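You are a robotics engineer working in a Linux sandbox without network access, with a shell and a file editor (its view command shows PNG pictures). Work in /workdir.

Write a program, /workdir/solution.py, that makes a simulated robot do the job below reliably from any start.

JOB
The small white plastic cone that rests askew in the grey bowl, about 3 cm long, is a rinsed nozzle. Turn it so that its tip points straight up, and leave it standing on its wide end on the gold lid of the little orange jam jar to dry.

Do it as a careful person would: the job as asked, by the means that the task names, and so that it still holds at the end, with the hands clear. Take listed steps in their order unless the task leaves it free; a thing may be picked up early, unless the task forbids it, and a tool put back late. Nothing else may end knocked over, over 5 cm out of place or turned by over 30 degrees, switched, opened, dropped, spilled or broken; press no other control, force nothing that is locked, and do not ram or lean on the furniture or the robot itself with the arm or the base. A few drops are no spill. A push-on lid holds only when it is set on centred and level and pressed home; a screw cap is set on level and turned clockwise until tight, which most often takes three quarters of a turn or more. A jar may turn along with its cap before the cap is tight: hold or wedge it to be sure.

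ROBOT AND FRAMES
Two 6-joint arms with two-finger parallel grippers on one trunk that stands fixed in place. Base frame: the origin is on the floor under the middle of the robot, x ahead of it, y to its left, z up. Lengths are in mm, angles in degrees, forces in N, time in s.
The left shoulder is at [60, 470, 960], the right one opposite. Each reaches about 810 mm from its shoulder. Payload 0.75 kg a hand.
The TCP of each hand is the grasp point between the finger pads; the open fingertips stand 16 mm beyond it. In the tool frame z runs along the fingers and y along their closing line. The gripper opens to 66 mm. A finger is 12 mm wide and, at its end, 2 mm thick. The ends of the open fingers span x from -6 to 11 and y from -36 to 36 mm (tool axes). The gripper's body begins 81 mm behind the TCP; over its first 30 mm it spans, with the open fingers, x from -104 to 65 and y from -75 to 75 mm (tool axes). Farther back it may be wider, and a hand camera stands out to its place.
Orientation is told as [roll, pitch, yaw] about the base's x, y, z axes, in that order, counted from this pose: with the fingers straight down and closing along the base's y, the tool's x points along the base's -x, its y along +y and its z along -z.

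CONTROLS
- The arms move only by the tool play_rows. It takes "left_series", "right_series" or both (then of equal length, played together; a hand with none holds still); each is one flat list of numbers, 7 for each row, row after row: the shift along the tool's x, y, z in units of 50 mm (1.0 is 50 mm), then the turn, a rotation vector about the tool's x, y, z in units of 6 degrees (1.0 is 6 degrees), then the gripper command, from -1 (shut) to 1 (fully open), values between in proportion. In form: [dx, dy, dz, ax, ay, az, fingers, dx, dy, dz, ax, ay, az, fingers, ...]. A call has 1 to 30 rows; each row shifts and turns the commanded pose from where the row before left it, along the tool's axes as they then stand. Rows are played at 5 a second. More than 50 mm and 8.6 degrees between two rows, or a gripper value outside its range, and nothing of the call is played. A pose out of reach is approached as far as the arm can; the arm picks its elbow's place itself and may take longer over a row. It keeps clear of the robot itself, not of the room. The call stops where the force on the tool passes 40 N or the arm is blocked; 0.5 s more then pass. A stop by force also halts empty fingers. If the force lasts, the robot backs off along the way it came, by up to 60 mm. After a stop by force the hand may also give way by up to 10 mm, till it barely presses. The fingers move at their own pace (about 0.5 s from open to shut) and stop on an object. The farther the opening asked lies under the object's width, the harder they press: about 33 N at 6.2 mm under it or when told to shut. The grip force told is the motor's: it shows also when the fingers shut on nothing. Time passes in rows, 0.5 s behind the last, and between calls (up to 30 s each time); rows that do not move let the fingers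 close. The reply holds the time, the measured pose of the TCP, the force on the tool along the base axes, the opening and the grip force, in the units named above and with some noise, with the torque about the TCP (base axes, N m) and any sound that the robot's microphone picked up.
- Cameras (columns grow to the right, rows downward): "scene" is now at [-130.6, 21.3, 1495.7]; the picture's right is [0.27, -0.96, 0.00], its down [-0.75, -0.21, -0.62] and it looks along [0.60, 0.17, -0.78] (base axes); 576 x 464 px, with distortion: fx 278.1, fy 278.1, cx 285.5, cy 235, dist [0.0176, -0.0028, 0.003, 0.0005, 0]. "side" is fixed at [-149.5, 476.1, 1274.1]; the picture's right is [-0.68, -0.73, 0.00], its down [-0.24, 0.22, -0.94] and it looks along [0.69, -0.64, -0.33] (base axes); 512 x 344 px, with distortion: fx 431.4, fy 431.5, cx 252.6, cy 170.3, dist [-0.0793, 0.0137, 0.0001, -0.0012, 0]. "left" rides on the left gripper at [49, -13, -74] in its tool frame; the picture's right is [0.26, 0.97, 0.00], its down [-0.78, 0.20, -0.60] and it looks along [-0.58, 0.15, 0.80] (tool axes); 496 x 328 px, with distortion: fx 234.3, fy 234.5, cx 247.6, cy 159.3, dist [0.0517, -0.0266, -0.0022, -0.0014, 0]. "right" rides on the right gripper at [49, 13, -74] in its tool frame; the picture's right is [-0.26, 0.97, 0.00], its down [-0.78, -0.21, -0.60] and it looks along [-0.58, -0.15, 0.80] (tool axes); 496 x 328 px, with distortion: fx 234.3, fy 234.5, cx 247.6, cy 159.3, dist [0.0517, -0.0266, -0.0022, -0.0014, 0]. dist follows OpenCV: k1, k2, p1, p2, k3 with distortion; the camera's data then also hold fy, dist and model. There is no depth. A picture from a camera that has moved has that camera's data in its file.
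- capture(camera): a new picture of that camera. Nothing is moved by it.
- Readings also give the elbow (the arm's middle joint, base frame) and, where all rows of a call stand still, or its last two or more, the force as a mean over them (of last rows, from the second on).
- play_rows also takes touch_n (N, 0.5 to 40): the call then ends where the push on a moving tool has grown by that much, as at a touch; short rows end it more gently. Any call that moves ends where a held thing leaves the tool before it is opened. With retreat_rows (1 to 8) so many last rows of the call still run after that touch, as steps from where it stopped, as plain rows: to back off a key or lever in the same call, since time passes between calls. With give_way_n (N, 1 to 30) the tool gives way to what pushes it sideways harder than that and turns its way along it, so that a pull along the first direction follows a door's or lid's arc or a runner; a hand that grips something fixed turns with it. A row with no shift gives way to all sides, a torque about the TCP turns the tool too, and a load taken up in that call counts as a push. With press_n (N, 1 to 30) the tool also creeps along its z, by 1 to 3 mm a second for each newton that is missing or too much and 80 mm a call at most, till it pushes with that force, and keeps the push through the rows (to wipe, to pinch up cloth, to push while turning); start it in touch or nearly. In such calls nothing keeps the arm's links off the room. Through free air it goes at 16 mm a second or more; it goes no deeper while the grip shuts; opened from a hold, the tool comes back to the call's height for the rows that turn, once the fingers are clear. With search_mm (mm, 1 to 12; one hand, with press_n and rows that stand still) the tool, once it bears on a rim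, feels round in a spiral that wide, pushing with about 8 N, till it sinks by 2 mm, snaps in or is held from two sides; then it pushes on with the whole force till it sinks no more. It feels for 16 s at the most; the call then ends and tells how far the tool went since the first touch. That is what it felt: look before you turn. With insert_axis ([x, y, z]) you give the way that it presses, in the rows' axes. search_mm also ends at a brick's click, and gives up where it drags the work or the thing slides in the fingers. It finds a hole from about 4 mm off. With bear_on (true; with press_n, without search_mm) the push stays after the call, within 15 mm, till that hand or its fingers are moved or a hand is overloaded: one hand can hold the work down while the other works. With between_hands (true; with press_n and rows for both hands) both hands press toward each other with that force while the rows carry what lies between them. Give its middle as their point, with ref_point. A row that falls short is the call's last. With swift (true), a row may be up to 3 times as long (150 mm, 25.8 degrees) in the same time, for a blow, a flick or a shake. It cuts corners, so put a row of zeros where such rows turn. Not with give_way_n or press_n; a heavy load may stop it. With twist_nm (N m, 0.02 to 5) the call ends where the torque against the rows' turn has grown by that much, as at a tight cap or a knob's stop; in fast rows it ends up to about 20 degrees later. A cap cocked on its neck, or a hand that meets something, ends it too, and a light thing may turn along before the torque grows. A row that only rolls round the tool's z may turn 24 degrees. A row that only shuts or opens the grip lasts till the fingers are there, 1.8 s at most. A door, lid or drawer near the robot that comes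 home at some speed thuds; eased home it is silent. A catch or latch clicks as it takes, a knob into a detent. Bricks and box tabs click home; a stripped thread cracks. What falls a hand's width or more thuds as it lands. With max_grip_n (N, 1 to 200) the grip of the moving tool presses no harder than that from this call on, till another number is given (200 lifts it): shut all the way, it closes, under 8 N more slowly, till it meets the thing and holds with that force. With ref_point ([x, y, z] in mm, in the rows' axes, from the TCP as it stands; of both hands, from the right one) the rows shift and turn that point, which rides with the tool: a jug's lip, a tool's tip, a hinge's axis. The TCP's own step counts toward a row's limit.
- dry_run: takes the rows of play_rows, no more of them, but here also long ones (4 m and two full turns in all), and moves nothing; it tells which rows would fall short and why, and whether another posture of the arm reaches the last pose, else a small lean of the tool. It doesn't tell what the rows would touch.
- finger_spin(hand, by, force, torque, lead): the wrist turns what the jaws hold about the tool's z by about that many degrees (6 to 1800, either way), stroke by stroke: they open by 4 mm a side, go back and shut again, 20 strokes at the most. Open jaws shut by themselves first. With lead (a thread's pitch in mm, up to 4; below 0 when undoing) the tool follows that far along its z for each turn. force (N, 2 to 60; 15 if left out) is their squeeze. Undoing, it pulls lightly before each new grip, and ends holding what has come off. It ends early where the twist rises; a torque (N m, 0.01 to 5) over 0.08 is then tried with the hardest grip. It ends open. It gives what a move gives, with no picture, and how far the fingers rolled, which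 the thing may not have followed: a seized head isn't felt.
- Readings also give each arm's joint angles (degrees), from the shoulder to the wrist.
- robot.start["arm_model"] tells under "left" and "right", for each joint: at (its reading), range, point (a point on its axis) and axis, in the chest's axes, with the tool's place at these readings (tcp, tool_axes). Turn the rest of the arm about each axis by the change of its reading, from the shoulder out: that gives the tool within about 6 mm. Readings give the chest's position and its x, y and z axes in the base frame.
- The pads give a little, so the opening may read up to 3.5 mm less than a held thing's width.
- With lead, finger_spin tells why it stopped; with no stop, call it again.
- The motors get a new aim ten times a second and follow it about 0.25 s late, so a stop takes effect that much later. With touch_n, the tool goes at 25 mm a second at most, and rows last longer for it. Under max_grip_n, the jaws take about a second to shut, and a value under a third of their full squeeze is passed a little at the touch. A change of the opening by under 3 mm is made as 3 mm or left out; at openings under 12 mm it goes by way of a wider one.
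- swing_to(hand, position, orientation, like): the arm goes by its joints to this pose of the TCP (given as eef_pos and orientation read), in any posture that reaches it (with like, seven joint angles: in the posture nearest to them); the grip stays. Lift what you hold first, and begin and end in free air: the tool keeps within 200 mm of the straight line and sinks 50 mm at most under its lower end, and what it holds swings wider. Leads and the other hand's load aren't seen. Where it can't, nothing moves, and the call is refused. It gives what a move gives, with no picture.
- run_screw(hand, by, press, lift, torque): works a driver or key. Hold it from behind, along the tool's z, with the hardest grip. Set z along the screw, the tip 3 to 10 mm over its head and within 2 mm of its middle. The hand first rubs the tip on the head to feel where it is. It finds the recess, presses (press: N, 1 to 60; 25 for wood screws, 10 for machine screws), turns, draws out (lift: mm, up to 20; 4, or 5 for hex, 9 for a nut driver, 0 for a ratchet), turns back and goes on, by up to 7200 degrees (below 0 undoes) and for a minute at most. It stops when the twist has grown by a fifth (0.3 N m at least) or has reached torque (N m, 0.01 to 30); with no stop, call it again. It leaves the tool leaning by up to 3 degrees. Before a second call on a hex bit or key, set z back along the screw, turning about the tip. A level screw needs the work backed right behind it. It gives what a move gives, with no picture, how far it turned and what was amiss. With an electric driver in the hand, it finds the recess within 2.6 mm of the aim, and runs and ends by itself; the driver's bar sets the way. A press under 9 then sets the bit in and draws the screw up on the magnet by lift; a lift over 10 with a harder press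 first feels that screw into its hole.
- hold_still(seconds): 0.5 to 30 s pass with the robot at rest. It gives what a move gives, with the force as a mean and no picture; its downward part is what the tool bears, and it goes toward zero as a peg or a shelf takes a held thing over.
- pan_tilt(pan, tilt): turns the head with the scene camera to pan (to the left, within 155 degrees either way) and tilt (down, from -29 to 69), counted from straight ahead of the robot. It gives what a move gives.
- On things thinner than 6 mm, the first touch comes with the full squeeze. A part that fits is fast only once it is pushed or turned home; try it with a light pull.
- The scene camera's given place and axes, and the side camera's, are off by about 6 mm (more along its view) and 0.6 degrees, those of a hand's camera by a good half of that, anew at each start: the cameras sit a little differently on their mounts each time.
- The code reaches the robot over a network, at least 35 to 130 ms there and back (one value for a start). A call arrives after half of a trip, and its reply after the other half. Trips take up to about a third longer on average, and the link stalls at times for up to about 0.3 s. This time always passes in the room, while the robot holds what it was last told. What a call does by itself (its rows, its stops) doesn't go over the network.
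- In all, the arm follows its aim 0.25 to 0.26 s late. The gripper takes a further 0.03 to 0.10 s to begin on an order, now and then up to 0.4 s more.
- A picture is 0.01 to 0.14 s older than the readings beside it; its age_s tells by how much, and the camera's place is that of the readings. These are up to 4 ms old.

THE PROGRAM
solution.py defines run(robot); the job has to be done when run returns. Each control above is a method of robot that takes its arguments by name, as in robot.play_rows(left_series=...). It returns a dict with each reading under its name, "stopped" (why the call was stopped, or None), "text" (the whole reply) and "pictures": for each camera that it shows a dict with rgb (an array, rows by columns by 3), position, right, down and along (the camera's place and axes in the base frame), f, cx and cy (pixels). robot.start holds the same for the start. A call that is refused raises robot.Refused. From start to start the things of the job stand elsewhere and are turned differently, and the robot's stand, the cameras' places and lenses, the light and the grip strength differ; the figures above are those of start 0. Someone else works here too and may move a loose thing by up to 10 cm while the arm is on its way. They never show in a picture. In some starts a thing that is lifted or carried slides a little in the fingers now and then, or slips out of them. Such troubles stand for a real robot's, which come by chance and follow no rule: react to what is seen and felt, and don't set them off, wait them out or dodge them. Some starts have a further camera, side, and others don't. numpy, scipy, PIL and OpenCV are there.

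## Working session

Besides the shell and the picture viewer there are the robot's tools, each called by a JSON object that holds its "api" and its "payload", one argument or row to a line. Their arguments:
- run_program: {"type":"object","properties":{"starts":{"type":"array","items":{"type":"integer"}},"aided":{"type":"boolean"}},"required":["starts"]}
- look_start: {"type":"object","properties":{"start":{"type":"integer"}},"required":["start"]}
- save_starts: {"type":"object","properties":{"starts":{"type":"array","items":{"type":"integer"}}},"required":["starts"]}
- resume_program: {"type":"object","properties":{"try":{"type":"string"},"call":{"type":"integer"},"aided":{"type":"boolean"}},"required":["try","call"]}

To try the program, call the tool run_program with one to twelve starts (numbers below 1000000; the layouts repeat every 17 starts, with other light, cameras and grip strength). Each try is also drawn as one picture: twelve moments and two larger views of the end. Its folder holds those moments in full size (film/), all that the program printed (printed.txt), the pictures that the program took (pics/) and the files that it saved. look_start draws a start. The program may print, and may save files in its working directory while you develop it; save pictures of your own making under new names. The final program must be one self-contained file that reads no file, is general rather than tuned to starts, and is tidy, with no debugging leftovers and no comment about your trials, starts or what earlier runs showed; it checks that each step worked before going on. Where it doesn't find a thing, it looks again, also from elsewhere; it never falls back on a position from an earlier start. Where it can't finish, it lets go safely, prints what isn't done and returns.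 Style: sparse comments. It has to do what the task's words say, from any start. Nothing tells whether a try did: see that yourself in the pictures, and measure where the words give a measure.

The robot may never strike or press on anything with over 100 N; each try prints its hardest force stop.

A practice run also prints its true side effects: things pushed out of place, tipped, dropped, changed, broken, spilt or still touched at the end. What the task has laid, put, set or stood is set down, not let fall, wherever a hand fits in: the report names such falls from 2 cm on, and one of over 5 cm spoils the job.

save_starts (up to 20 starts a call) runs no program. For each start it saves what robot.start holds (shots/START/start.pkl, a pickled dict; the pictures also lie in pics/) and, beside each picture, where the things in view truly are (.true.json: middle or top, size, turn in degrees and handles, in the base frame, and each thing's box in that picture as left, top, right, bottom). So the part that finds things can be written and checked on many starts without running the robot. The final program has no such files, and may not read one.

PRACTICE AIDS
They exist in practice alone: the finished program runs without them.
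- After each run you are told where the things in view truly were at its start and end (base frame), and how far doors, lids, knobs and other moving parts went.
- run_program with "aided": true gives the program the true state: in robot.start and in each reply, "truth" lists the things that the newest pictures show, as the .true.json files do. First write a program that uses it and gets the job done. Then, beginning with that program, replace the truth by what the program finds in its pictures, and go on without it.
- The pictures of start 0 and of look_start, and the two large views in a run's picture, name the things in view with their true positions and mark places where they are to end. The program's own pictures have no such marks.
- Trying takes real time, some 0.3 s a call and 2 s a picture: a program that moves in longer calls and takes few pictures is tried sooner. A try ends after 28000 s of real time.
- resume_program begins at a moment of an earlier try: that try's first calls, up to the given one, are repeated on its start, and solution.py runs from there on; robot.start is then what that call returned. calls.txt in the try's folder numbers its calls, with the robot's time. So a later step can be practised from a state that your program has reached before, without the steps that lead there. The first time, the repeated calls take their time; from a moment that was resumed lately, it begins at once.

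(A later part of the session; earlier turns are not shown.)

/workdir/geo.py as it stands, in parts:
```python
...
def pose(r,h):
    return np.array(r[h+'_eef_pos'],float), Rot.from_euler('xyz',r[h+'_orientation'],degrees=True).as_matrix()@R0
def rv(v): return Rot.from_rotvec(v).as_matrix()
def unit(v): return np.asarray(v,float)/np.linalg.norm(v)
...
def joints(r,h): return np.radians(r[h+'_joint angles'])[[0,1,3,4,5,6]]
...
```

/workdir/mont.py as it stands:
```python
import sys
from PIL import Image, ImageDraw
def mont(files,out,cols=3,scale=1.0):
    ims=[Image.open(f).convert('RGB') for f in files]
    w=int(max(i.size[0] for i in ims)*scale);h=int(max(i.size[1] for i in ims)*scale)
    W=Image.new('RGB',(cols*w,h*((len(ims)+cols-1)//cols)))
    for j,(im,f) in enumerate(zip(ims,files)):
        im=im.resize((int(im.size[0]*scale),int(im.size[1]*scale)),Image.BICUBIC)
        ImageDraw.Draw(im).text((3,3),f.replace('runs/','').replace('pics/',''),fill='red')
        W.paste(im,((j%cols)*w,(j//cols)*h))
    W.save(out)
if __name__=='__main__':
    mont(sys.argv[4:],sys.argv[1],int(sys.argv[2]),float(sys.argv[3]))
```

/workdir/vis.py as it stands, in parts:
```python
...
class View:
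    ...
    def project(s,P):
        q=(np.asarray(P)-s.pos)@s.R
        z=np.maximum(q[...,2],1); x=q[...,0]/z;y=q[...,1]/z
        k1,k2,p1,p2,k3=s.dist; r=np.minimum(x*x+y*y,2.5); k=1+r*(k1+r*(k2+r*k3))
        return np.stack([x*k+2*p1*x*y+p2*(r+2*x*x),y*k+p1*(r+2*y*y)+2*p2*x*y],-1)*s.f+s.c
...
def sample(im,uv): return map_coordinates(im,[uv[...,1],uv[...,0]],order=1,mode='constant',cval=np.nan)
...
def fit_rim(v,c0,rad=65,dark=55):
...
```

```bash
cd /workdir; python3 -c "
import pickle,numpy as np
from vis import *
np.set_printoptions(precision=1,suppress=True,linewidth=200)
A=[]
for st in (1,3,4,9,12,15):
  s,h,log=pickle.load(open(f'runs/003_start{st}/log.pkl','rb'))
  b=np.array({t['name']:t for t in s['truth']}['bowl']['centre'])+[0,0,27]
  for k,(p,R,r,c) in enumerate(log[:10]):
    v=View(c['pictures'][h]); x,res,sc,uv=fit_rim(v,b)
    print(st,k,x[:3]-b,np.degrees(x[3:]),'n',np.isfinite(res).sum(),'mad %.2f sc %.2f'%(np.nanmedian(abs(res)),sc),np.degrees(joints(r,h)).round().astype(int))
    if k<3: A.append(res)
print(np.nanmean(A,0)[::3].round(1))
" 2>&1 | tail -70
```

```text
1 0 [ 5.4  5.8 -4.3] [ 1.3 -0.7] n 112 mad 0.09 sc 0.27 [37  2 94  0 84  4]
1 1 [ 4.6  3.8 -4.2] [ 1.3 -0.6] n 111 mad 0.09 sc 0.27 [36  6 96  0 78  3]
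1 2 [ 3.2  4.7 -3.7] [ 1.4 -1. ] n 111 mad 0.12 sc 0.27 [37  9 92  0 78 45]
1 3 [ 4.7  1.7 -4.8] [ 1.4 -0.5] n 110 mad 0.07 sc 0.26 [ 32   7  97   0  77 -41]
1 4 [ 5.6  1.8 -3.5] [-0.2 -0.2] n 108 mad 0.17 sc 0.23 [ 36 -11 122  -2  50   4]
1 5 [ 4.9  2.4 -3.7] [ 0.1 -0.5] n 104 mad 0.12 sc 0.23 [ 39 -10 119  -3  51  38]
1 6 [ 3.2  4.5 -3.9] [ 2.4 -0.9] n 111 mad 0.06 sc 0.27 [35 21 76  0 98  2]
1 7 [ 2.  -0.9 -3.7] [ 0.7 -0.3] n 57 mad 0.07 sc 0.14 [35 13 97  0 61  1]
1 8 [ 2.2 -1.2 -3.5] [0.7 0. ] n 52 mad 0.05 sc 0.13 [ 35  13 100   0  57   1]
1 9 [ 2.2 -1.8 -3.3] [ 0.7 -0.2] n 45 mad 0.05 sc 0.12 [ 35  14 101   0  55   1]
3 0 [ 2.4 -6.1 -5.6] [-2.3 -0.7] n 112 mad 0.06 sc 0.28 [46 30 53 -1 96  3]
3 1 [ 1.7 -4.5 -5.1] [-2.5 -0.7] n 109 mad 0.07 sc 0.27 [46 35 53 -1 93  2]
3 2 [ 1.  -4.7 -5.8] [-2.4 -0.7] n 110 mad 0.06 sc 0.28 [ 43  35  54  -1  92 -41]
3 3 [ 1.8 -4.4 -4.2] [-2.4 -0.6] n 109 mad 0.07 sc 0.27 [47 41 42 -1 98 43]
3 4 [ 2.4 -0.8 -6.7] [-1.7 -0.8] n 104 mad 0.15 sc 0.20 [46 14 92 -2 56  3]
3 5 [ 1.3 -0.9 -7.9] [-1.7 -0.5] n 106 mad 0.12 sc 0.22 [ 43  14  93   0  55 -30]
3 6 [-0.3 -5.6 -5.2] [-2.5 -0.8] n 109 mad 0.09 sc 0.28 [ 45  54  16  -2 118  -5]
3 7 [ 0.2  0.3 -6.5] [-2.2 -0.2] n 62 mad 0.06 sc 0.14 [40 29 76  1 60 -7]
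3 8 [ 0.1  0.9 -6.1] [-2.2 -0.1] n 59 mad 0.08 sc 0.14 [40 28 78  1 58 -7]
3 9 [ 2.2  1.6 -8.4] [-1.2 -1.1] n 39 mad 0.11 sc 0.12 [40 29 79  1 56 -7]
4 0 [  8.4 -11.9  -6.4] [-3.3 -1. ] n 110 mad 0.05 sc 0.27 [ 61  36  43   0 101   3]
4 1 [  8.  -10.6  -5.7] [-3.4 -1. ] n 109 mad 0.09 sc 0.25 [60 40 43  0 97  2]
4 2 [ 7.2 -9.2 -6.7] [-3.1 -1.2] n 105 mad 0.06 sc 0.27 [ 57  40  44   0  96 -41]
4 3 [  7.  -11.   -4.2] [-3.3 -0.4] n 108 mad 0.09 sc 0.26 [ 62  49  27   0 104  43]
4 4 [ -1.6 -24.1  -0.3] [1.2 0.6] n 72 mad 0.28 sc 0.17 [61 18 87 -2 57  4]
4 5 [  5.8  -5.2 -10.2] [-3.2 -1.8] n 104 mad 0.11 sc 0.16 [ 58  17  88   0  56 -30]
4 6 [  7.3 -18.5 -11. ] [-4.4 -0.3] n 96 mad 0.07 sc 0.23 [ 60  54  16  -2 114  -8]
4 7 [ 3.7 -5.3 -9.4] [-3.6 -1.2] n 69 mad 0.10 sc 0.09 [ 55  29  78   3  56 -12]
4 8 [ 4.1 -5.4 -9.1] [-3.7 -1.2] n 62 mad 0.11 sc 0.09 [ 55  29  78   3  54 -12]
4 9 [  7.6 -16.7  -4.9] [-1.8  2.5] n 37 mad 0.18 sc 0.08 [ 55  29  78   3  52 -12]
9 0 [ 3.6 -5.4 -4.2] [ 0.1 -1. ] n 114 mad 0.11 sc 0.27 [40  5 90  0 85  4]
9 1 [ 2.6 -5.7 -4.3] [ 0.1 -1.1] n 111 mad 0.08 sc 0.27 [39 10 90  0 79  2]
9 2 [ 4.9 -4.9 -4.2] [ 0.1 -1.4] n 107 mad 0.08 sc 0.27 [41 13 87  0 80 44]
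9 3 [-0.5 -4.4 -4.7] [ 0.5 -1. ] n 104 mad 0.05 sc 0.27 [ 36  11  91   0  79 -41]
9 4 [ 2.6 -7.8 -1.8] [-0.5 -1.3] n 107 mad 0.19 sc 0.25 [ 40  -7 118  -2  50   4]
9 5 [ 4.8 -7.7 -1.1] [-0.3 -1.5] n 100 mad 0.14 sc 0.25 [ 43  -6 115  -3  51  37]
9 6 [ 1.1 -4.6 -5.6] [ 0.8 -1.1] n 110 mad 0.06 sc 0.28 [ 39  25  68   0 101   2]
9 7 [ 1.  -6.5 -3.5] [-0.2 -0.9] n 56 mad 0.06 sc 0.14 [39 17 92  0 62  0]
9 8 [ 0.8 -6.6 -3.4] [-0.1 -1. ] n 52 mad 0.06 sc 0.13 [39 17 94  0 59  0]
9 9 [ 0.7 -6.9 -3.3] [-0.1 -0.8] n 47 mad 0.06 sc 0.12 [39 17 96  0 57  0]
12 0 [ 8.6  2.  -3.1] [ 0.1 -1.1] n 112 mad 0.06 sc 0.29 [ 48  37  42   0 101   2]
12 1 [ 7.5  2.1 -2.9] [-0. -1.] n 101 mad 0.05 sc 0.27 [47 41 41  0 98  2]
12 2 [ 5.4  5.5 -3. ] [ 0.3 -1. ] n 103 mad 0.05 sc 0.27 [ 45  41  43   0  97 -41]
12 3 [ 6.8 -1.8 -2.8] [-0.1 -0.9] n 103 mad 0.08 sc 0.26 [ 49  50  24   0 106  43]
12 4 [ 7.2  2.6 -0.5] [ 0.4 -1.3] n 100 mad 0.13 sc 0.22 [48 18 87 -1 57  3]
12 5 [ 5.6  5.3 -0.4] [ 0.7 -1.1] n 108 mad 0.15 sc 0.22 [ 45  17  88   0  57 -30]
12 6 [ 7.4  3.2 -3. ] [ 0. -1.] n 102 mad 0.06 sc 0.26 [ 47  54  17  -2 113  -9]
12 7 [ 5.7  3.3 -0.7] [ 0.2 -0.9] n 75 mad 0.18 sc 0.17 [ 42  30  76   3  56 -12]
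12 8 [ 5.5  3.5 -0.3] [ 0.1 -0.9] n 65 mad 0.09 sc 0.16 [ 42  30  77   3  54 -12]
12 9 [ 5.3  3.2 -0.3] [ 0.4 -0.9] n 49 mad 0.23 sc 0.11 [ 42  30  77   3  52 -13]
15 0 [ 2.4  6.  -1.9] [1. 0.] n 112 mad 0.07 sc 0.28 [ 44  -2 101   0  82   4]
15 1 [ 1.7  5.3 -1.4] [0.9 0.1] n 112 mad 0.06 sc 0.28 [ 43   1 102   0  76   3]
15 2 [ 0.9  4.8 -1.1] [ 0.8 -0.3] n 109 mad 0.05 sc 0.28 [45  4 99  0 77 45]
15 3 [ 2.4  4.5 -1.9] [1.2 0.2] n 110 mad 0.06 sc 0.28 [ 39   3 102   0  76 -41]
15 4 [ 1.7  4.2 -2.9] [-0.1  0.2] n 110 mad 0.17 sc 0.24 [ 44 -16 126  -2  50   5]
15 5 [ 1.5  4.  -2.7] [-0.1 -0.1] n 106 mad 0.12 sc 0.25 [ 48 -15 124  -4  51  39]
15 6 [ 1.5  5.  -0.2] [ 1.8 -0.3] n 110 mad 0.06 sc 0.28 [42 16 83  0 96  2]
15 7 [-0.7  2.6 -0.6] [0.6 0.4] n 56 mad 0.08 sc 0.14 [ 42   9 103  -1  59   0]
15 8 [-0.8  2.6 -0.6] [0.3 0.4] n 47 mad 0.05 sc 0.12 [ 42   9 106  -1  55   0]
15 9 [-0.7  2.4 -0.3] [0.4 0.4] n 41 mad 0.07 sc 0.12 [ 42  10 107  -1  53   0]
[-0.1 -0.1 -0.3 -0.2 -0.  -0.2 -0.1 -0.1  0.1  0.   0.  -0.  -0.   0.1 -0.  -0.  -0.   0.   0.   0.1  0.  -0.   0.   0.  -0.   0.1  0.   0.  -0.1  0.1  0.   0.2  0.   0.  -0.  -0.   0.1 -0.   0.1
  0. ]
```

```bash
cd /workdir; cat > t1.py <<'EOF'
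import pickle,numpy as np
from vis import *
def anchor(v,x,b):
    Q=rv([x[3],x[4],0]).T
    v.pos=b+Q@(v.pos-x[:3]); v.R=Q@v.R
rowsim=[]
for st in (1,3,4,9,12,15):
  s,h,log=pickle.load(open(f'runs/003_start{st}/log.pkl','rb'))
  T={t['name']:t for t in s['truth']}
  b=np.array(T['bowl']['centre'])+[0,0,27]; n=np.array(T['sealant nozzle']['centre'])
  t=[]
  for k in (1,2,3,4,6,7,9):
    p,R,r,c=log[k]
    v=View(c['pictures'][h]); x,res,sc,uv=fit_rim(v,b); anchor(v,x,b)
    u=v.project(n); w=int(22*v.f[0]/np.linalg.norm(n-v.pos))
    im=cv2.getRectSubPix(v.rgb,(2*w,2*w),tuple(map(float,u))).astype(np.float32)
    lo,hi=np.percentile(im,[1,99.8]); im=np.clip((im-lo)/(hi-lo)*255,0,255).astype(np.uint8)
    t.append(cv2.resize(im,(230,230),interpolation=cv2.INTER_CUBIC))
  rowsim.append(np.hstack(t))
cv2.imwrite('pics/m.png',np.vstack(rowsim)[...,::-1])
EOF
python3 t1.py
```

```text
(no output)
```

View /workdir/pics/m.png

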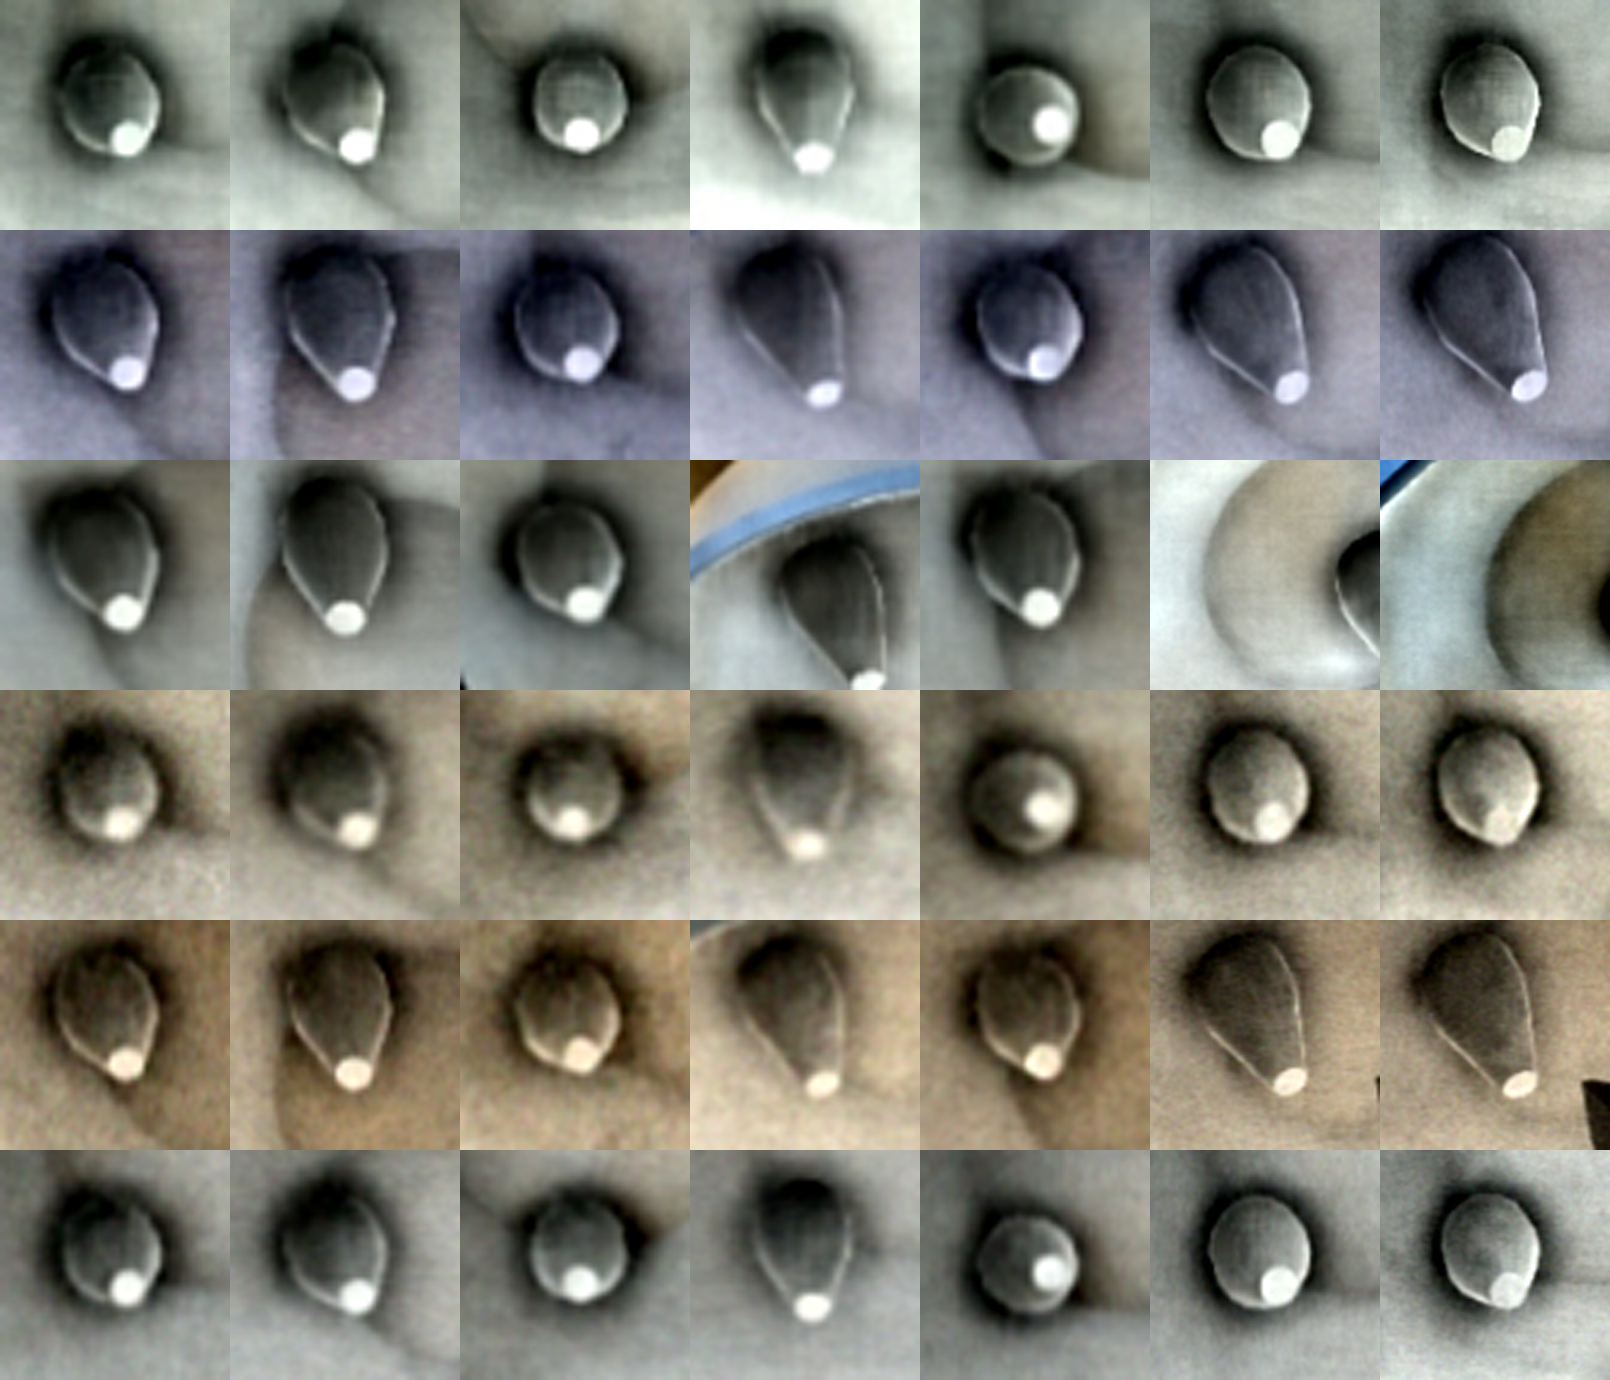

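```bash
cd /workdir; cat > t2.py <<'EOF'
import pickle,numpy as np
from vis import *
rowsim=[]
for st,ks in ((15,(1,9)),(3,(1,9))):
  s,h,log=pickle.load(open(f'runs/003_start{st}/log.pkl','rb'))
  t=[]
  for k in ks:
    p,R,r,c=log[k]
    v=View(c['pictures'][h]); pm,Rm=pose(r,h); w=r[h+'_gripper_width']
    print(w,(v.pos-pm)@Rm, (Rm.T@v.R).T.round(3).tolist())
    for sg in (-1,1):
        u=v.project(pm+Rm@[0,sg*w/2,10])
        im=cv2.getRectSubPix(v.rgb,(81,81),tuple(map(float,u.round())))
        im=(255*(im/255.)**.6).astype(np.uint8)
        im=cv2.resize(im,(405,405),interpolation=cv2.INTER_CUBIC)
        for P,col in (([5,0,16],(255,0,0)),([-5,0,16],(0,255,0)),([0,0,0],(0,0,255)),([5,2,16],(255,255,0))):
            q=(v.project(pm+Rm@(np.array(P)*[1,sg,1]+[0,sg*w/2,0]))-u.round()+40.5)*5
            cv2.circle(im,tuple(q.astype(int)),3,col,-1)
        t.append(im)
  rowsim.append(np.hstack(t))
cv2.imwrite('pics/m.png',np.vstack(rowsim)[...,::-1])
s,h,log=pickle.load(open(f'runs/003_start4/log.pkl','rb'))
print(log[6][2]['stopped'],log[6][2]['text'][:600])
EOF
python3 t2.py
```

```text
65.9 [ 48.42587685 -11.78905561 -73.25375498] [[0.256, 0.967, -0.001], [-0.777, 0.205, -0.595], [-0.575, 0.153, 0.804]]
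39.9 [ 48.48014554 -12.00966464 -73.24550118] [[0.257, 0.967, -0.001], [-0.776, 0.206, -0.597], [-0.576, 0.154, 0.803]]
66.0 [ 47.53281258  12.36152766 -73.98563619] [[-0.255, 0.967, 0.0], [-0.776, -0.204, -0.597], [-0.577, -0.152, 0.802]]
40.0 [ 47.6849819   12.47992803 -73.7430939 ] [[-0.254, 0.967, 0.0], [-0.777, -0.204, -0.595], [-0.576, -0.152, 0.803]]
None time_s: 18.6
left_eef_pos: [332.0, 451.7, 1112.8]
left_orientation: [-0.2, 1.8, -0.1]
left_contact_force: [2.1, -0.7, -6.7]
left_ft_torque: [-0.1, -0.31, 0.01]
left_gripper_width: 66.1
left_finger_force: 0.1
left_joint angles: [3.6, -14.5, 0.0, 95.4, 0.4, 100.9, 3.6]
left_elbow: [43.0, 471.0, 1265.0]
right_eef_pos: [341.7, -3.7, 990.7]
right_orientation: [-1.7, 4.6, 66.7]
right_contact_force: [-0.8, -1.6, 4.1]
right_ft_torque: [-0.06, -0.03, 0.01]
right_gripper_width: 66.1
right_finger_force: 0.0
right_joint angles: [59.7, 54.2, 0.0, 15.8, -2.5, 114.4, -8.0]
right_elbow: [199.9, -229.9, 1087.0
```

View /workdir/pics/m.png

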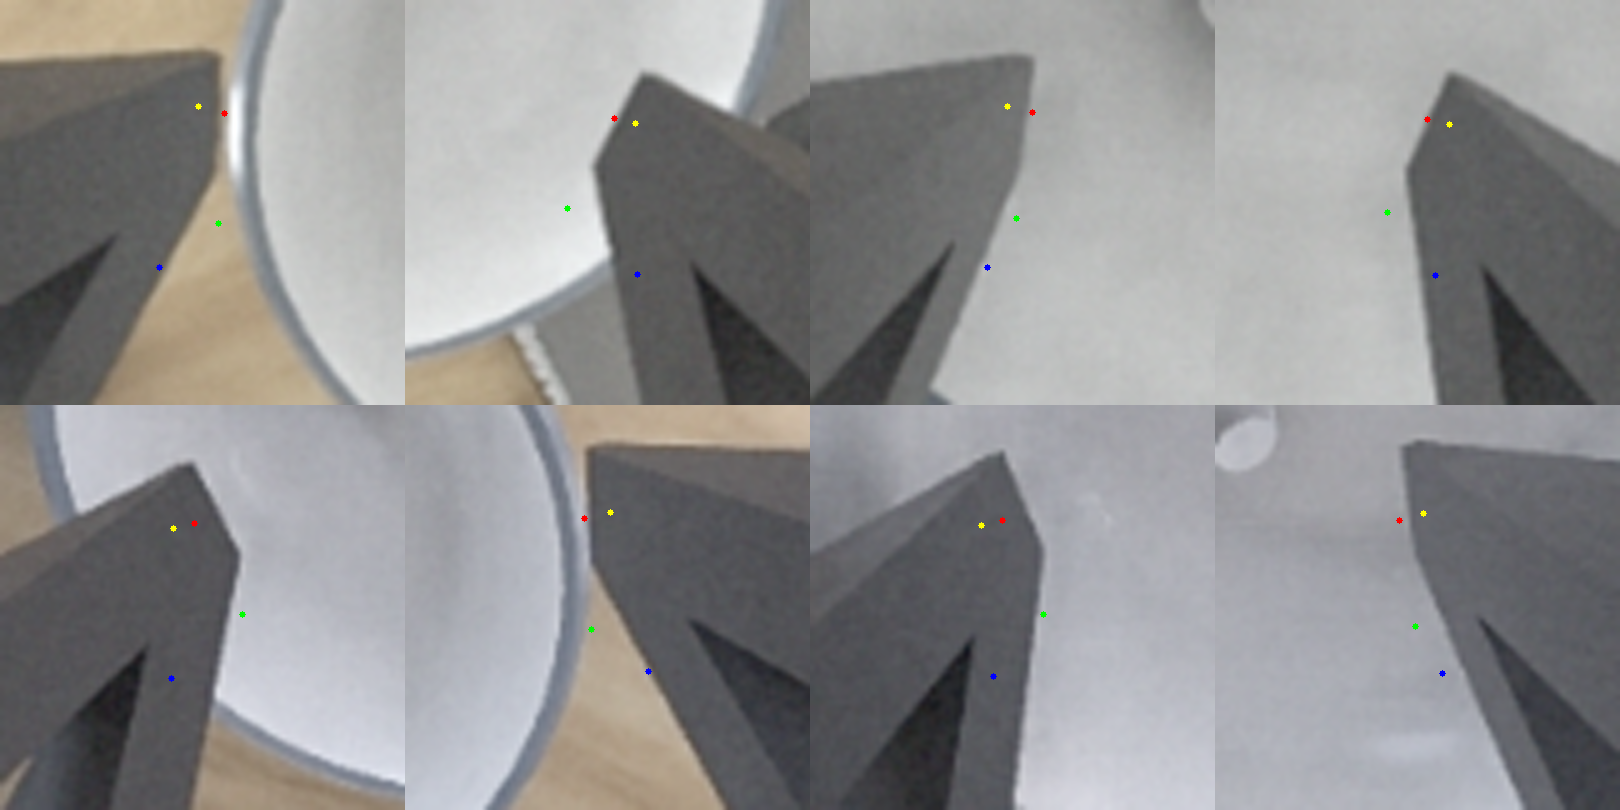

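```bash
cd /workdir; cat > t3.py <<'EOF'
import pickle,numpy as np
from vis import *
np.set_printoptions(precision=2,suppress=True,linewidth=200)
def edges(im,uv,nr,w):
    s=np.arange(-w-1,w+1.01,.5)
    pr=sample(im,uv[:,None]+s[None,:,None]*nr[:,None])
    g=np.nan_to_num(pr[:,:-2]-pr[:,2:]); k=np.clip(g.argmax(1),1,g.shape[1]-2); i=np.arange(len(uv))
    a,b,c=g[i,k-1],g[i,k],g[i,k+1]
    return uv+(s[k+1]+.25*np.clip((a-c)/(a-2*b+c-1e-6),-1,1))[:,None]*nr,b
data=[]
for st in range(17):
    s=pickle.load(open(f'shots/{st}/start.pkl','rb'))
    for h in ('left','right'): data.append(((st,h),s,s['pictures'][h]))
for st in (1,3,4,9,12,15):
    s,h,log=pickle.load(open(f'runs/003_start{st}/log.pkl','rb'))
    for k in (1,2,7,9,-3): data.append(((st,h),log[k][2],log[k][3]['pictures'][h]))
keys=sorted({d[0] for d in data})
V=[]
for key,r,pic in data:
    h=key[1]; v=View(pic); pm,Rm=pose(r,h); v.pos=(v.pos-pm)@Rm; v.R=Rm.T@v.R; v.lin=np.exp(v.grey)
    V.append((keys.index(key),v,r[h+'_gripper_width']))
def model(m,w):
    A=np.array([m[0],m[1],0]);B=np.array([m[2],m[3],16]);B2=np.array([m[2],m[7],16]);C=np.array([m[4],m[7],16]);D=np.array([m[5],m[7]+m[6],0])
    P=[];T=[]
    for sg in (-1,1):
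        for a,b in ((A,B),(B2,C),(C,D)):
            t=np.linspace(.15,.85,8)[:,None]
            P.append((a+t*(b-a))*[1,sg,1]+[0,sg*w/2,0]);T.append(np.tile(unit(b-a)*[1,sg,1]*-sg,(8,1)))
    return np.vstack(P),np.vstack(T)
def outline(v,m,w,off):
    P,T=model(m,w); uv=v.project(P-off); t=v.project(P-off+T*.1)-uv
    t/=np.linalg.norm(t,axis=-1,keepdims=True)
    return uv,np.stack([-t[...,1],t[...,0]],-1)
m=np.array([12,10,10.5,1.5,.5,-4,0,0.]); offs=np.zeros((len(keys),3))
g=np.mgrid[-5:5.1:.5,-5:5.1:.5,-6:6.1:1].reshape(3,-1).T
sc=np.zeros((len(keys),len(g)))
for i,v,w in V:
    uv,nr=outline(v,m,w,g[:,None]); sc[i]+=np.clip(sample(v.grey,uv-1.5*nr)-sample(v.grey,uv+1.5*nr),-.5,.5).mean(1)
offs=g[sc.argmax(1)]; print(sc.max(1))
for it,W in enumerate((5,3,2,2)):
    M=[]
    for i,v,w in V:
        uv,nr=outline(v,m,w,offs[i]); e,b=edges(v.lin,uv,nr,W); M.append((e,nr,b>6))
    def res(x):
        o=x[8:].reshape(-1,3)
        return np.concatenate([np.sum((v.project(model(x[:8],w)[0]-o[i])-e)*nr,1)[ok] for (i,v,w),(e,nr,ok) in zip(V,M)]+[o.ravel()*.1,(x[:1]-12)*.1])
    x=least_squares(res,np.r_[m,offs.ravel()],loss='soft_l1',f_scale=.3,max_nfev=12).x
    m=x[:8];offs=x[8:].reshape(-1,3); print(m,np.median(abs(res(x))))
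for k,o in zip(keys,offs): print(k,o,end=' ')
print(offs.mean(0),offs.std(0))
EOF
python3 t3.py
```

```text
[0.31 0.49 2.49 0.48 0.48 0.48 0.49 2.34 0.45 2.3  0.49 0.3  0.49 0.3  0.46 0.23 0.5  0.5  2.43 0.49 0.26 0.49 0.45 0.24 0.33 2.7  0.47 0.31 0.42 0.27 2.03 0.48 0.45 0.49]
[11.13  8.86  7.85  1.74 -2.13 -7.23  1.18  0.  ] 0.25295121344310173
[11.12  8.6   7.87  1.76 -2.06 -7.37  1.35 -0.01] 0.24155368514016146
[11.13  8.67  7.9   1.77 -2.03 -7.35  1.35 -0.01] 0.24980776073939426
[11.16  8.64  7.93  1.76 -2.02 -7.32  1.35 -0.01] 0.24682503812702258
(0, 'left') [ 5.28 -2.96 -5.48] (0, 'right') [-1.85 -2.58  3.26] (1, 'left') [ 0.69 -1.03 -4.23] (1, 'right') [0.92 1.57 0.82] (2, 'left') [ 0.   -2.08  0.35] (2, 'right') [ 0.88 -1.4   1.08] (3, 'left') [-0.41 -1.81 -0.32] (3, 'right') [-1.49 -1.2  -3.21] (4, 'left') [-6.32  3.58  0.47] (4, 'right') [-1.53  1.99 -5.11] (5, 'left') [ 0.27  0.15 -1.41] (5, 'right') [ 4.51 -1.3  -8.84] (6, 'left') [-0.78 -5.01 -6.5 ] (6, 'right') [ 5.23  2.33 -2.38] (7, 'left') [ 1.38 -1.86 -1.58] (7, 'right') [ 3.06  0.96 -1.92] (8, 'left') [ 0.19 -3.1  -3.68] (8, 'right') [-0.28 -1.34  0.49] (9, 'left') [ 1.14  3.68 -3.75] (9, 'right') [ 1.6  -0.51  0.78] (10, 'left') [-0.67  0.31 -0.97] (10, 'right') [-1.27 -1.1  -3.2 ] (11, 'left') [-6.46  2.67  1.94] (11, 'right') [ 0.37 -3.17  1.25] (12, 'left') [-6.33  0.89  8.13] (12, 'right') [ 3.01  2.64 -2.67] (13, 'left') [-1.58 -0.81  2.65] (13, 'right') [ 1.32  1.76 -9.02] (14, 'left') [2.35 0.84 3.18] (14, 'right') [-1.24  1.94  0.33] (15, 'left') [-1.95  0.18  0.57] (15, 'right') [ 0.04 -2.23  3.38] (16, 'left') [-0.55  0.41  6.29] (16, 'right') [-0.86 -1.34 -1.95] [-0.04 -0.26 -0.92] [2.72 2.08 3.74]
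```

```bash
cd /workdir; mkdir -p src; cat > src/a_geo.py <<'EOF'
"""Takes the nozzle out of the bowl and stands it, tip up, on the lid of the jam jar."""
import copy

import cv2
import numpy as np
from scipy.ndimage import map_coordinates
from scipy.optimize import least_squares
from scipy.spatial.transform import Rotation

UP = np.array([0.0, 0.0, 1.0])
TOOL_DOWN = np.diag([-1.0, 1.0, -1.0])


class Trouble(Exception):
    """A step did not work; the job starts over from a fresh look."""


def unit(v):
    v = np.asarray(v, float)
    return v / np.maximum(np.linalg.norm(v, axis=-1, keepdims=True), 1e-9)


def length(v):
    return float(np.linalg.norm(v))


def turn(rotvec):
    return cv2.Rodrigues(np.asarray(rotvec, float))[0]


def turn_of(matrix):
    return Rotation.from_matrix(matrix).as_rotvec()


def angle(a, b):
    return float(np.degrees(np.arccos(np.clip(unit(a) @ unit(b), -1, 1))))


def align(a, b):
    """The shortest turn that takes direction a to direction b."""
    return turn(unit(np.cross(a, b)) * np.radians(angle(a, b)))


def circle(n):
    a = np.arange(n) * 2 * np.pi / n
    return np.c_[np.cos(a), np.sin(a), np.zeros(n)]


def grid(*axes):
    return np.stack(np.meshgrid(*axes, indexing="ij"), -1).reshape(-1, len(axes))


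def span(half, step):
    return np.arange(-round(half / step), round(half / step) + 1) * step


class Pose:
    def __init__(self, p=(0, 0, 0), R=np.eye(3)):
        self.p, self.R = np.array(p, float), np.array(R, float)

    def __call__(self, points):
        return np.asarray(points) @ self.R.T + self.p

    def __matmul__(self, other):
        return Pose(self(other.p), self.R @ other.R)

    def inverse(self):
        return Pose(-self.R.T @ self.p, self.R.T)

    def shifted(self, by):
        return Pose(self.p + by, self.R)
EOF
cat > src/c_arm.py <<'EOF'


class Arm:
    """One arm: its kinematics, and moves that make up for the play that friction leaves in the joints."""

    JOINTS = [0, 1, 3, 4, 5, 6]

    def __init__(self, robot, side):
        self.robot, self.side = robot, side
        self.sign = 1 if side == "left" else -1
        model = robot.start["arm_model"][side]
        chest = Pose(robot.start["chest position"], np.array(robot.start["chest axes"]).T)
        self.zero = np.radians(model["at"])[self.JOINTS]
        self.limits = np.radians(model["range"])[self.JOINTS]
        self.points = chest(np.array(model["point"])[self.JOINTS])
        self.axes = unit(np.array(model["axis"])[self.JOINTS] @ chest.R.T)
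        self.home = chest @ Pose(model["tcp"], Rotation.from_matrix(np.array(model["tool_axes"]).T).as_matrix())
        self.shoulder, elbow, wrist = self.points[[1, 2, 4]]
        self.stretch = length(elbow - self.shoulder) + length(wrist - elbow)
        self.wrist = self.home.inverse()(wrist)
        # Reading minus command of each joint after it has moved down (row 0) or up (row 1).
        self.lag = np.radians([[0.3, 1.4, 0.8, 0.3, 0.5, 0.4], [-0.1, -0.5, -0.6, -0.3, -0.4, -0.2]])
        self.q = self.zero
        self.read(robot.start)
        self.aim, self.aim_q = self.pose, self.q
        self.opening = self.width
        self.camera_shift = None
        self.up = UP

    def forward(self, q):
        link, points, axes = Pose(), [], []
        for point, axis, by in zip(self.points, self.axes, q - self.zero):
            points.append(link(point))
            axes.append(link.R @ axis)
            R = turn(axis * by)
            link = link @ Pose(point - R @ point, R)
        tool = link @ self.home
        return tool, np.vstack([np.cross(axes, tool.p - points).T, 200 * np.array(axes).T])

    def solve(self, goal, q):
        for _ in range(40):
            tool, jacobian = self.forward(q)
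            error = np.r_[goal.p - tool.p, 200 * turn_of(goal.R @ tool.R.T)]
            if length(error) < 0.02:
                return q
            step = np.linalg.solve(jacobian.T @ jacobian + 20 * np.eye(6), jacobian.T @ error)
            q = q + step * min(1, 0.5 / np.abs(step).max())
        return None

    def spare_reach(self, goal):
        return self.stretch - 12 - length(goal(self.wrist) - self.shoulder)

    def posture(self, goal):
        """Joint angles for a pose, elbow up and wrist unflipped, or None."""
        if self.spare_reach(goal) < 0:
            return None
        out, was = goal(self.wrist) - self.shoulder, self.points[4] - self.shoulder
        waist = self.zero[0] + (np.arctan2(out[1], out[0]) - np.arctan2(was[1], was[0])) * self.axes[0, 2]
        q = np.r_[waist, np.radians([15, 85, 0, 60, 0])]
        tool, jacobian = self.forward(q)
        x = align(goal.R[:, 2], tool.R[:, 2]) @ goal.R[:, 0]
        q[5] = np.arctan2(np.cross(tool.R[:, 0], x) @ jacobian[3:, 5] / 200, tool.R[:, 0] @ x)
        q = self.solve(goal, q)
        if q is None:
            return None
        q = (q + np.pi) % (2 * np.pi) - np.pi
        inside = np.all(q > self.limits[:, 0] + 0.1) and np.all(q < self.limits[:, 1] - 0.1)
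        return q if inside and np.radians(12) < q[4] < np.radians(112) and abs(q[3]) < np.radians(100) else None

    def read(self, reply):
        R = Rotation.from_euler("xyz", reply[self.side + "_orientation"], degrees=True).as_matrix()
        self.pose = Pose(reply[self.side + "_eef_pos"], R @ TOOL_DOWN)
        self.width = reply[self.side + "_gripper_width"]
        told = np.radians(reply[self.side + "_joint angles"])[self.JOINTS]
        self.q = self.solve(self.pose, told)
        if self.q is None:
            self.q = told

    def play(self, poses, **options):
        rows = []
        for pose in poses:
            step = self.aim.inverse() @ pose
            rows.append([*step.p / 50, *np.degrees(turn_of(step.R)) / 6, np.clip(self.opening / 33 - 1, -1, 1)])
            self.aim = pose
        for first in range(0, len(rows), 30):
            series = [float(x) for row in rows[first:first + 30] for x in row]
            reply = self.robot.play_rows(**{self.side + "_series": series}, **options)
            self.read(reply)
            if reply["stopped"]:
                self.aim, self.aim_q = self.pose, self.q
                raise Trouble(f"the {self.side} arm was stopped: {reply['stopped']}")

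    def move(self, goal, speed=30):
        """Goes to a pose by the joints, at about speed mm a row."""
        q = self.posture(goal)
        if q is None:
            raise Trouble(f"the {self.side} arm does not reach that far")
        start, travel = self.q, q - self.q
        moving, way = np.abs(travel) > np.radians(0.04), (travel > 0).astype(int)
        lag = np.where(moving, self.lag[way, range(6)], start - self.aim_q)
        tools = [self.forward(start + travel * t)[0] for t in np.linspace(0, 1, 9)]
        rate = max(max(length(b.p - a.p) / speed, length(turn_of(a.R.T @ b.R)) / np.radians(speed / 5))
                   for a, b in zip(tools, tools[1:]))
        steps = np.linspace(0, 1, int(8 * rate) + 2)
        self.play([self.forward(start + travel * t - lag)[0] for t in [*steps, 1]])
        self.aim_q = q - lag
        found = self.q - self.aim_q
        if np.abs(found).max() > np.radians(4.5):
            self.aim, self.aim_q = self.pose, self.q
        else:
            self.lag[way[moving], np.flatnonzero(moving)] = found[moving]

    def settle(self, goal, within, speed=10):
        for _ in range(4):
            self.move(goal, speed)
            if length(self.pose.p - goal.p) < within:
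                break

    def fingers(self, opening, **options):
        self.opening = opening
        self.play([self.aim] * (6 if options else 2), **options)
EOF
(cat src/a_geo.py src/c_arm.py; cat <<'EOF'
import pickle
def run(robot):
    np.set_printoptions(precision=1,suppress=True,linewidth=200)
    s=robot.start
    T={t['name']:t for t in s['truth']}
    n=np.array(T['sealant nozzle']['centre'])
    A=Arm(robot,'left'); B=Arm(robot,'right')
    log=[]
    def ori(yaw,lean,roll=0): return turn(np.radians([0,0,yaw]))@turn(np.radians([0,-lean,0]))@turn(np.radians([0,0,roll]))@TOOL_DOWN
    def cap(a,*more):
        log.append((a.side,a.pose.p,a.pose.R,a.width,[robot.capture(camera=c) for c in (a.side,)+more]))
    B.move(Pose([330,-450,1120],ori(0,0)))
    R=ori(-20,20)
    A.fingers(38)
    A.move(Pose(n+[0,0,110],R)); 
    rng=np.random.default_rng(1)
    g=n+[0,0,100.]
    for sc in (20,20,20,8,8,8,8,3,3,3,3,3,1.5,1.5,1.5,1.5):
        d=rng.uniform(-sc,sc,3); g=g+d
        A.move(Pose(g,R),10); print(d,A.pose.p-g,np.degrees(A.lag).ravel())
    a=unit([-.066,.27,.96]); b=n-14*a
    R=align(UP,a)@ori(15,25)
    G=Pose(b+a*5-R@[3,0,16],R)
    A.settle(G.shifted(-R[:,2]*40),1); cap(A)
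    A.settle(G.shifted(-R[:,2]*20),1); cap(A)
    A.settle(G,1); cap(A); print(A.pose.p-G.p)
    A.fingers(0,max_grip_n=12); cap(A); print('w',A.width)
    A.move(G.shifted([0,0,70]),15); cap(A); print('w',A.width)
    A.move(Pose([330,60,1000],ori(-30,25))); cap(A)
    for yaw,dist in ((60,130),(60,260)):
        RB=ori(yaw,50); B.move(Pose(np.array([330,60,1000+(dist-130)*.5])-RB@[49,13,-74]-RB@unit([-.45,-.15,.88])*dist,RB)); cap(B,'side')
    A.move(Pose([330,60,1000],ori(-30,0,0))); cap(B)
    A.move(Pose([330,60,1000],ori(-30,0,90))); cap(B)
    print('w',A.width)
    pickle.dump((s,log),open('log.pkl','wb'))
EOF
) > solution.py
```

```text
(no output)
```

{"api": "run_program", "payload": {
  "starts": [15],
  "aided": true
}}

```text
start 15: the program ran to its end; ended at 71 s after 48 calls; force stops 0; side effects: nozzle spare is still touched; picture: runs/004_start15/film.png
truly, at the start (base frame, mm): sealant nozzle middle [366.0, 192.0, 873.0], turned 179.0 degrees; apricot jam jar middle [346.0, 56.0, 872.0], turned 144.0 degrees; bowl middle [360.0, 217.0, 880.0], turned 180.0 degrees; tap spout middle [715.0, 473.0, 902.0], turned to 0.0 degrees (shut -28.0, open 28.0); hob power key middle [366.0, -308.0, 856.0], slid to -0.0 (shut 0.0, open 2.0); kitchen tap middle [756.0, 513.0, 943.0], turned to -0.0 degrees (shut 0.0, open 28.0); back ring key middle [366.0, -363.0, 856.0], slid to -0.0 (shut 0.0, open 2.0); dish rack middle [703.0, -12.0, 988.0], turned -90.0 degrees; cutlery cup middle [788.0, 100.0, 948.0], turned -90.0 degrees; washing-up liquid middle [852.0, 458.0, 963.0], turned -90.0 degrees
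truly, at the end (base frame, mm): sealant nozzle middle [330.0, 59.0, 994.0], turned -136.0 degrees; apricot jam jar middle [346.0, 56.0, 872.0], turned 144.0 degrees; bowl middle [359.0, 215.0, 880.0], turned -177.0 degrees; dish rack middle [703.0, -12.0, 988.0], turned -90.0 degrees; hob power key middle [366.0, -308.0, 856.0], slid to -0.0 (shut 0.0, open 2.0); drip tray middle [703.0, -12.0, 869.0], turned -90.0 degrees; back ring key middle [366.0, -363.0, 856.0], slid to -0.0 (shut 0.0, open 2.0)
truly, parts that move: tap spout turns from -28 (shut) to 28 (open) degrees: 0 at the start, 0 to 0 on the way, 0 at the end; hob power key slides from 0 (shut) to 2 (open) mm: -0 at the start, -0 to -0 on the way, -0 at the end; kitchen tap turns from 0 (shut) to 28 (open) degrees: -0 at the start, -0 to -0 on the way, -0 at the end; back ring key slides from 0 (shut) to 2 (open) mm: -0 at the start, -0 to -0 on the way, -0 at the end; front ring key slides from 0 (shut) to 2 (open) mm: -0 at the start, -0 to -0 on the way, -0 at the end; cutlery drawer slides from 0 (shut) to 350 (open) mm: 0 at the start, 0 to 0 on the way, 0 at the end
[  0.5  18.  -14.2] [2.3 0.9 1.8] [ 0.1  0.9  0.8 -0.4  0.1  0.3 -0.  -0.5 -0.2 -0.5 -0.4  0.2]
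[17.9 -7.5 -3.1] [-0.1  0.1  2.4] [ 0.2  0.9  1.  -0.4 -0.   0.7 -0.  -0.9 -0.2 -0.9 -0.4  0.2]
[13.1 -3.6  2. ] [0.4 0.5 0.1] [ 0.   0.9  0.9 -0.4 -0.   0.5 -0.  -0.9 -0.2 -0.7 -0.3  0.2]
[-7.6  4.1  0.6] [ 0.1  0.5 -2.1] [ 0.   1.2  0.9 -0.8  0.2  0.5  0.1 -0.9 -0.2 -0.7 -0.3  0.6]
[-2.7  4.6 -3.1] [-0.4 -1.5  0.9] [ 0.2  1.3  0.9 -0.8  0.5  0.2  0.1 -0.9 -0.5 -0.5 -0.3  0.6]
[-0.7 -5.9 -1.6] [ 2.  -1.1  0.2] [ 0.2  1.3  0.5 -0.4  0.3  0.2 -0.1 -0.6 -0.5 -0.5 -0.3 -0.1]
[-4.7 -3.8  4. ] [-1.7  1.2 -1.4] [ 0.2  1.3  0.5 -0.4  0.3  0.2 -0.1 -0.6 -0.4 -0.5  0.1  0.1]
[-1.3 -0.1  2.9] [-0.2  0.   1.2] [ 0.2  1.   0.7 -0.4  0.3  0.2 -0.  -0.6 -0.4 -0.5 -0.1  0.1]
[2.8 1.3 0.2] [ 1.2  0.7 -0.4] [ 0.   1.   0.7 -0.4  0.3  0.3 -0.  -0.6 -0.4 -0.5 -0.3  0.1]
[-1.3 -2.   2.8] [0.8 0.1 0.1] [ 0.   1.3  0.4 -0.6  0.3  0.3 -0.  -0.6 -0.4 -0.5  0.1  0.3]
[ 0.1 -2.3  0.7] [-1.  -0.3  1.1] [ 0.   1.3  0.4 -0.6  0.4  0.3  0.1 -0.6 -0.4 -0.6  0.1  0.3]
[1.7 0.7 2.5] [-0.4 -1.9 -0.5] [ 0.2  1.3  0.4 -0.6  0.4  0.3  0.1 -0.5 -0.4 -0.5 -0.1  0.3]
[-1.4  0.1 -0.1] [ 0.2  0.2 -1.5] [ 0.1  1.5  0.4 -0.5  0.4  0.3  0.1 -0.5 -0.4 -0.5 -0.1  0.1]
[-1.3  0.4  1.1] [0.8 1.  1.4] [ 0.1  1.3  0.4 -0.3  0.4  0.3 -0.1 -0.5 -0.4 -0.5 -0.1  0. ]
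[ 0.3 -0.7  1. ] [-0.9  0.7  0.2] [ 0.1  1.3  0.6 -0.7  0.4  0.3  0.  -0.6 -0.4 -0.5  0.1  0.6]
[0.  0.  0.8] [-0.5  0.3 -0.3] [ 0.3  1.3  0.7 -0.7  0.4  0.9  0.  -0.7 -0.4 -0.9  0.1  0.6]
[ 1.3 -1.2  2.3]
w 17.2
w 17.2
w 17.0
```

```bash
cd /workdir; ls runs/004_start15/pics/*.png | tail -14; python3 mont.py pics/m.png 3 1.2 $(ls runs/004_start15/pics/*.png | grep -v /000_)
```

```text
runs/004_start15/pics/000_scene.png
runs/004_start15/pics/000_side.png
runs/004_start15/pics/030_left.png
runs/004_start15/pics/034_left.png
runs/004_start15/pics/040_left.png
runs/004_start15/pics/042_left.png
runs/004_start15/pics/045_left.png
runs/004_start15/pics/047_left.png
runs/004_start15/pics/050_right.png
runs/004_start15/pics/051_side.png
runs/004_start15/pics/053_right.png
runs/004_start15/pics/054_side.png
runs/004_start15/pics/056_right.png
runs/004_start15/pics/059_right.png
```

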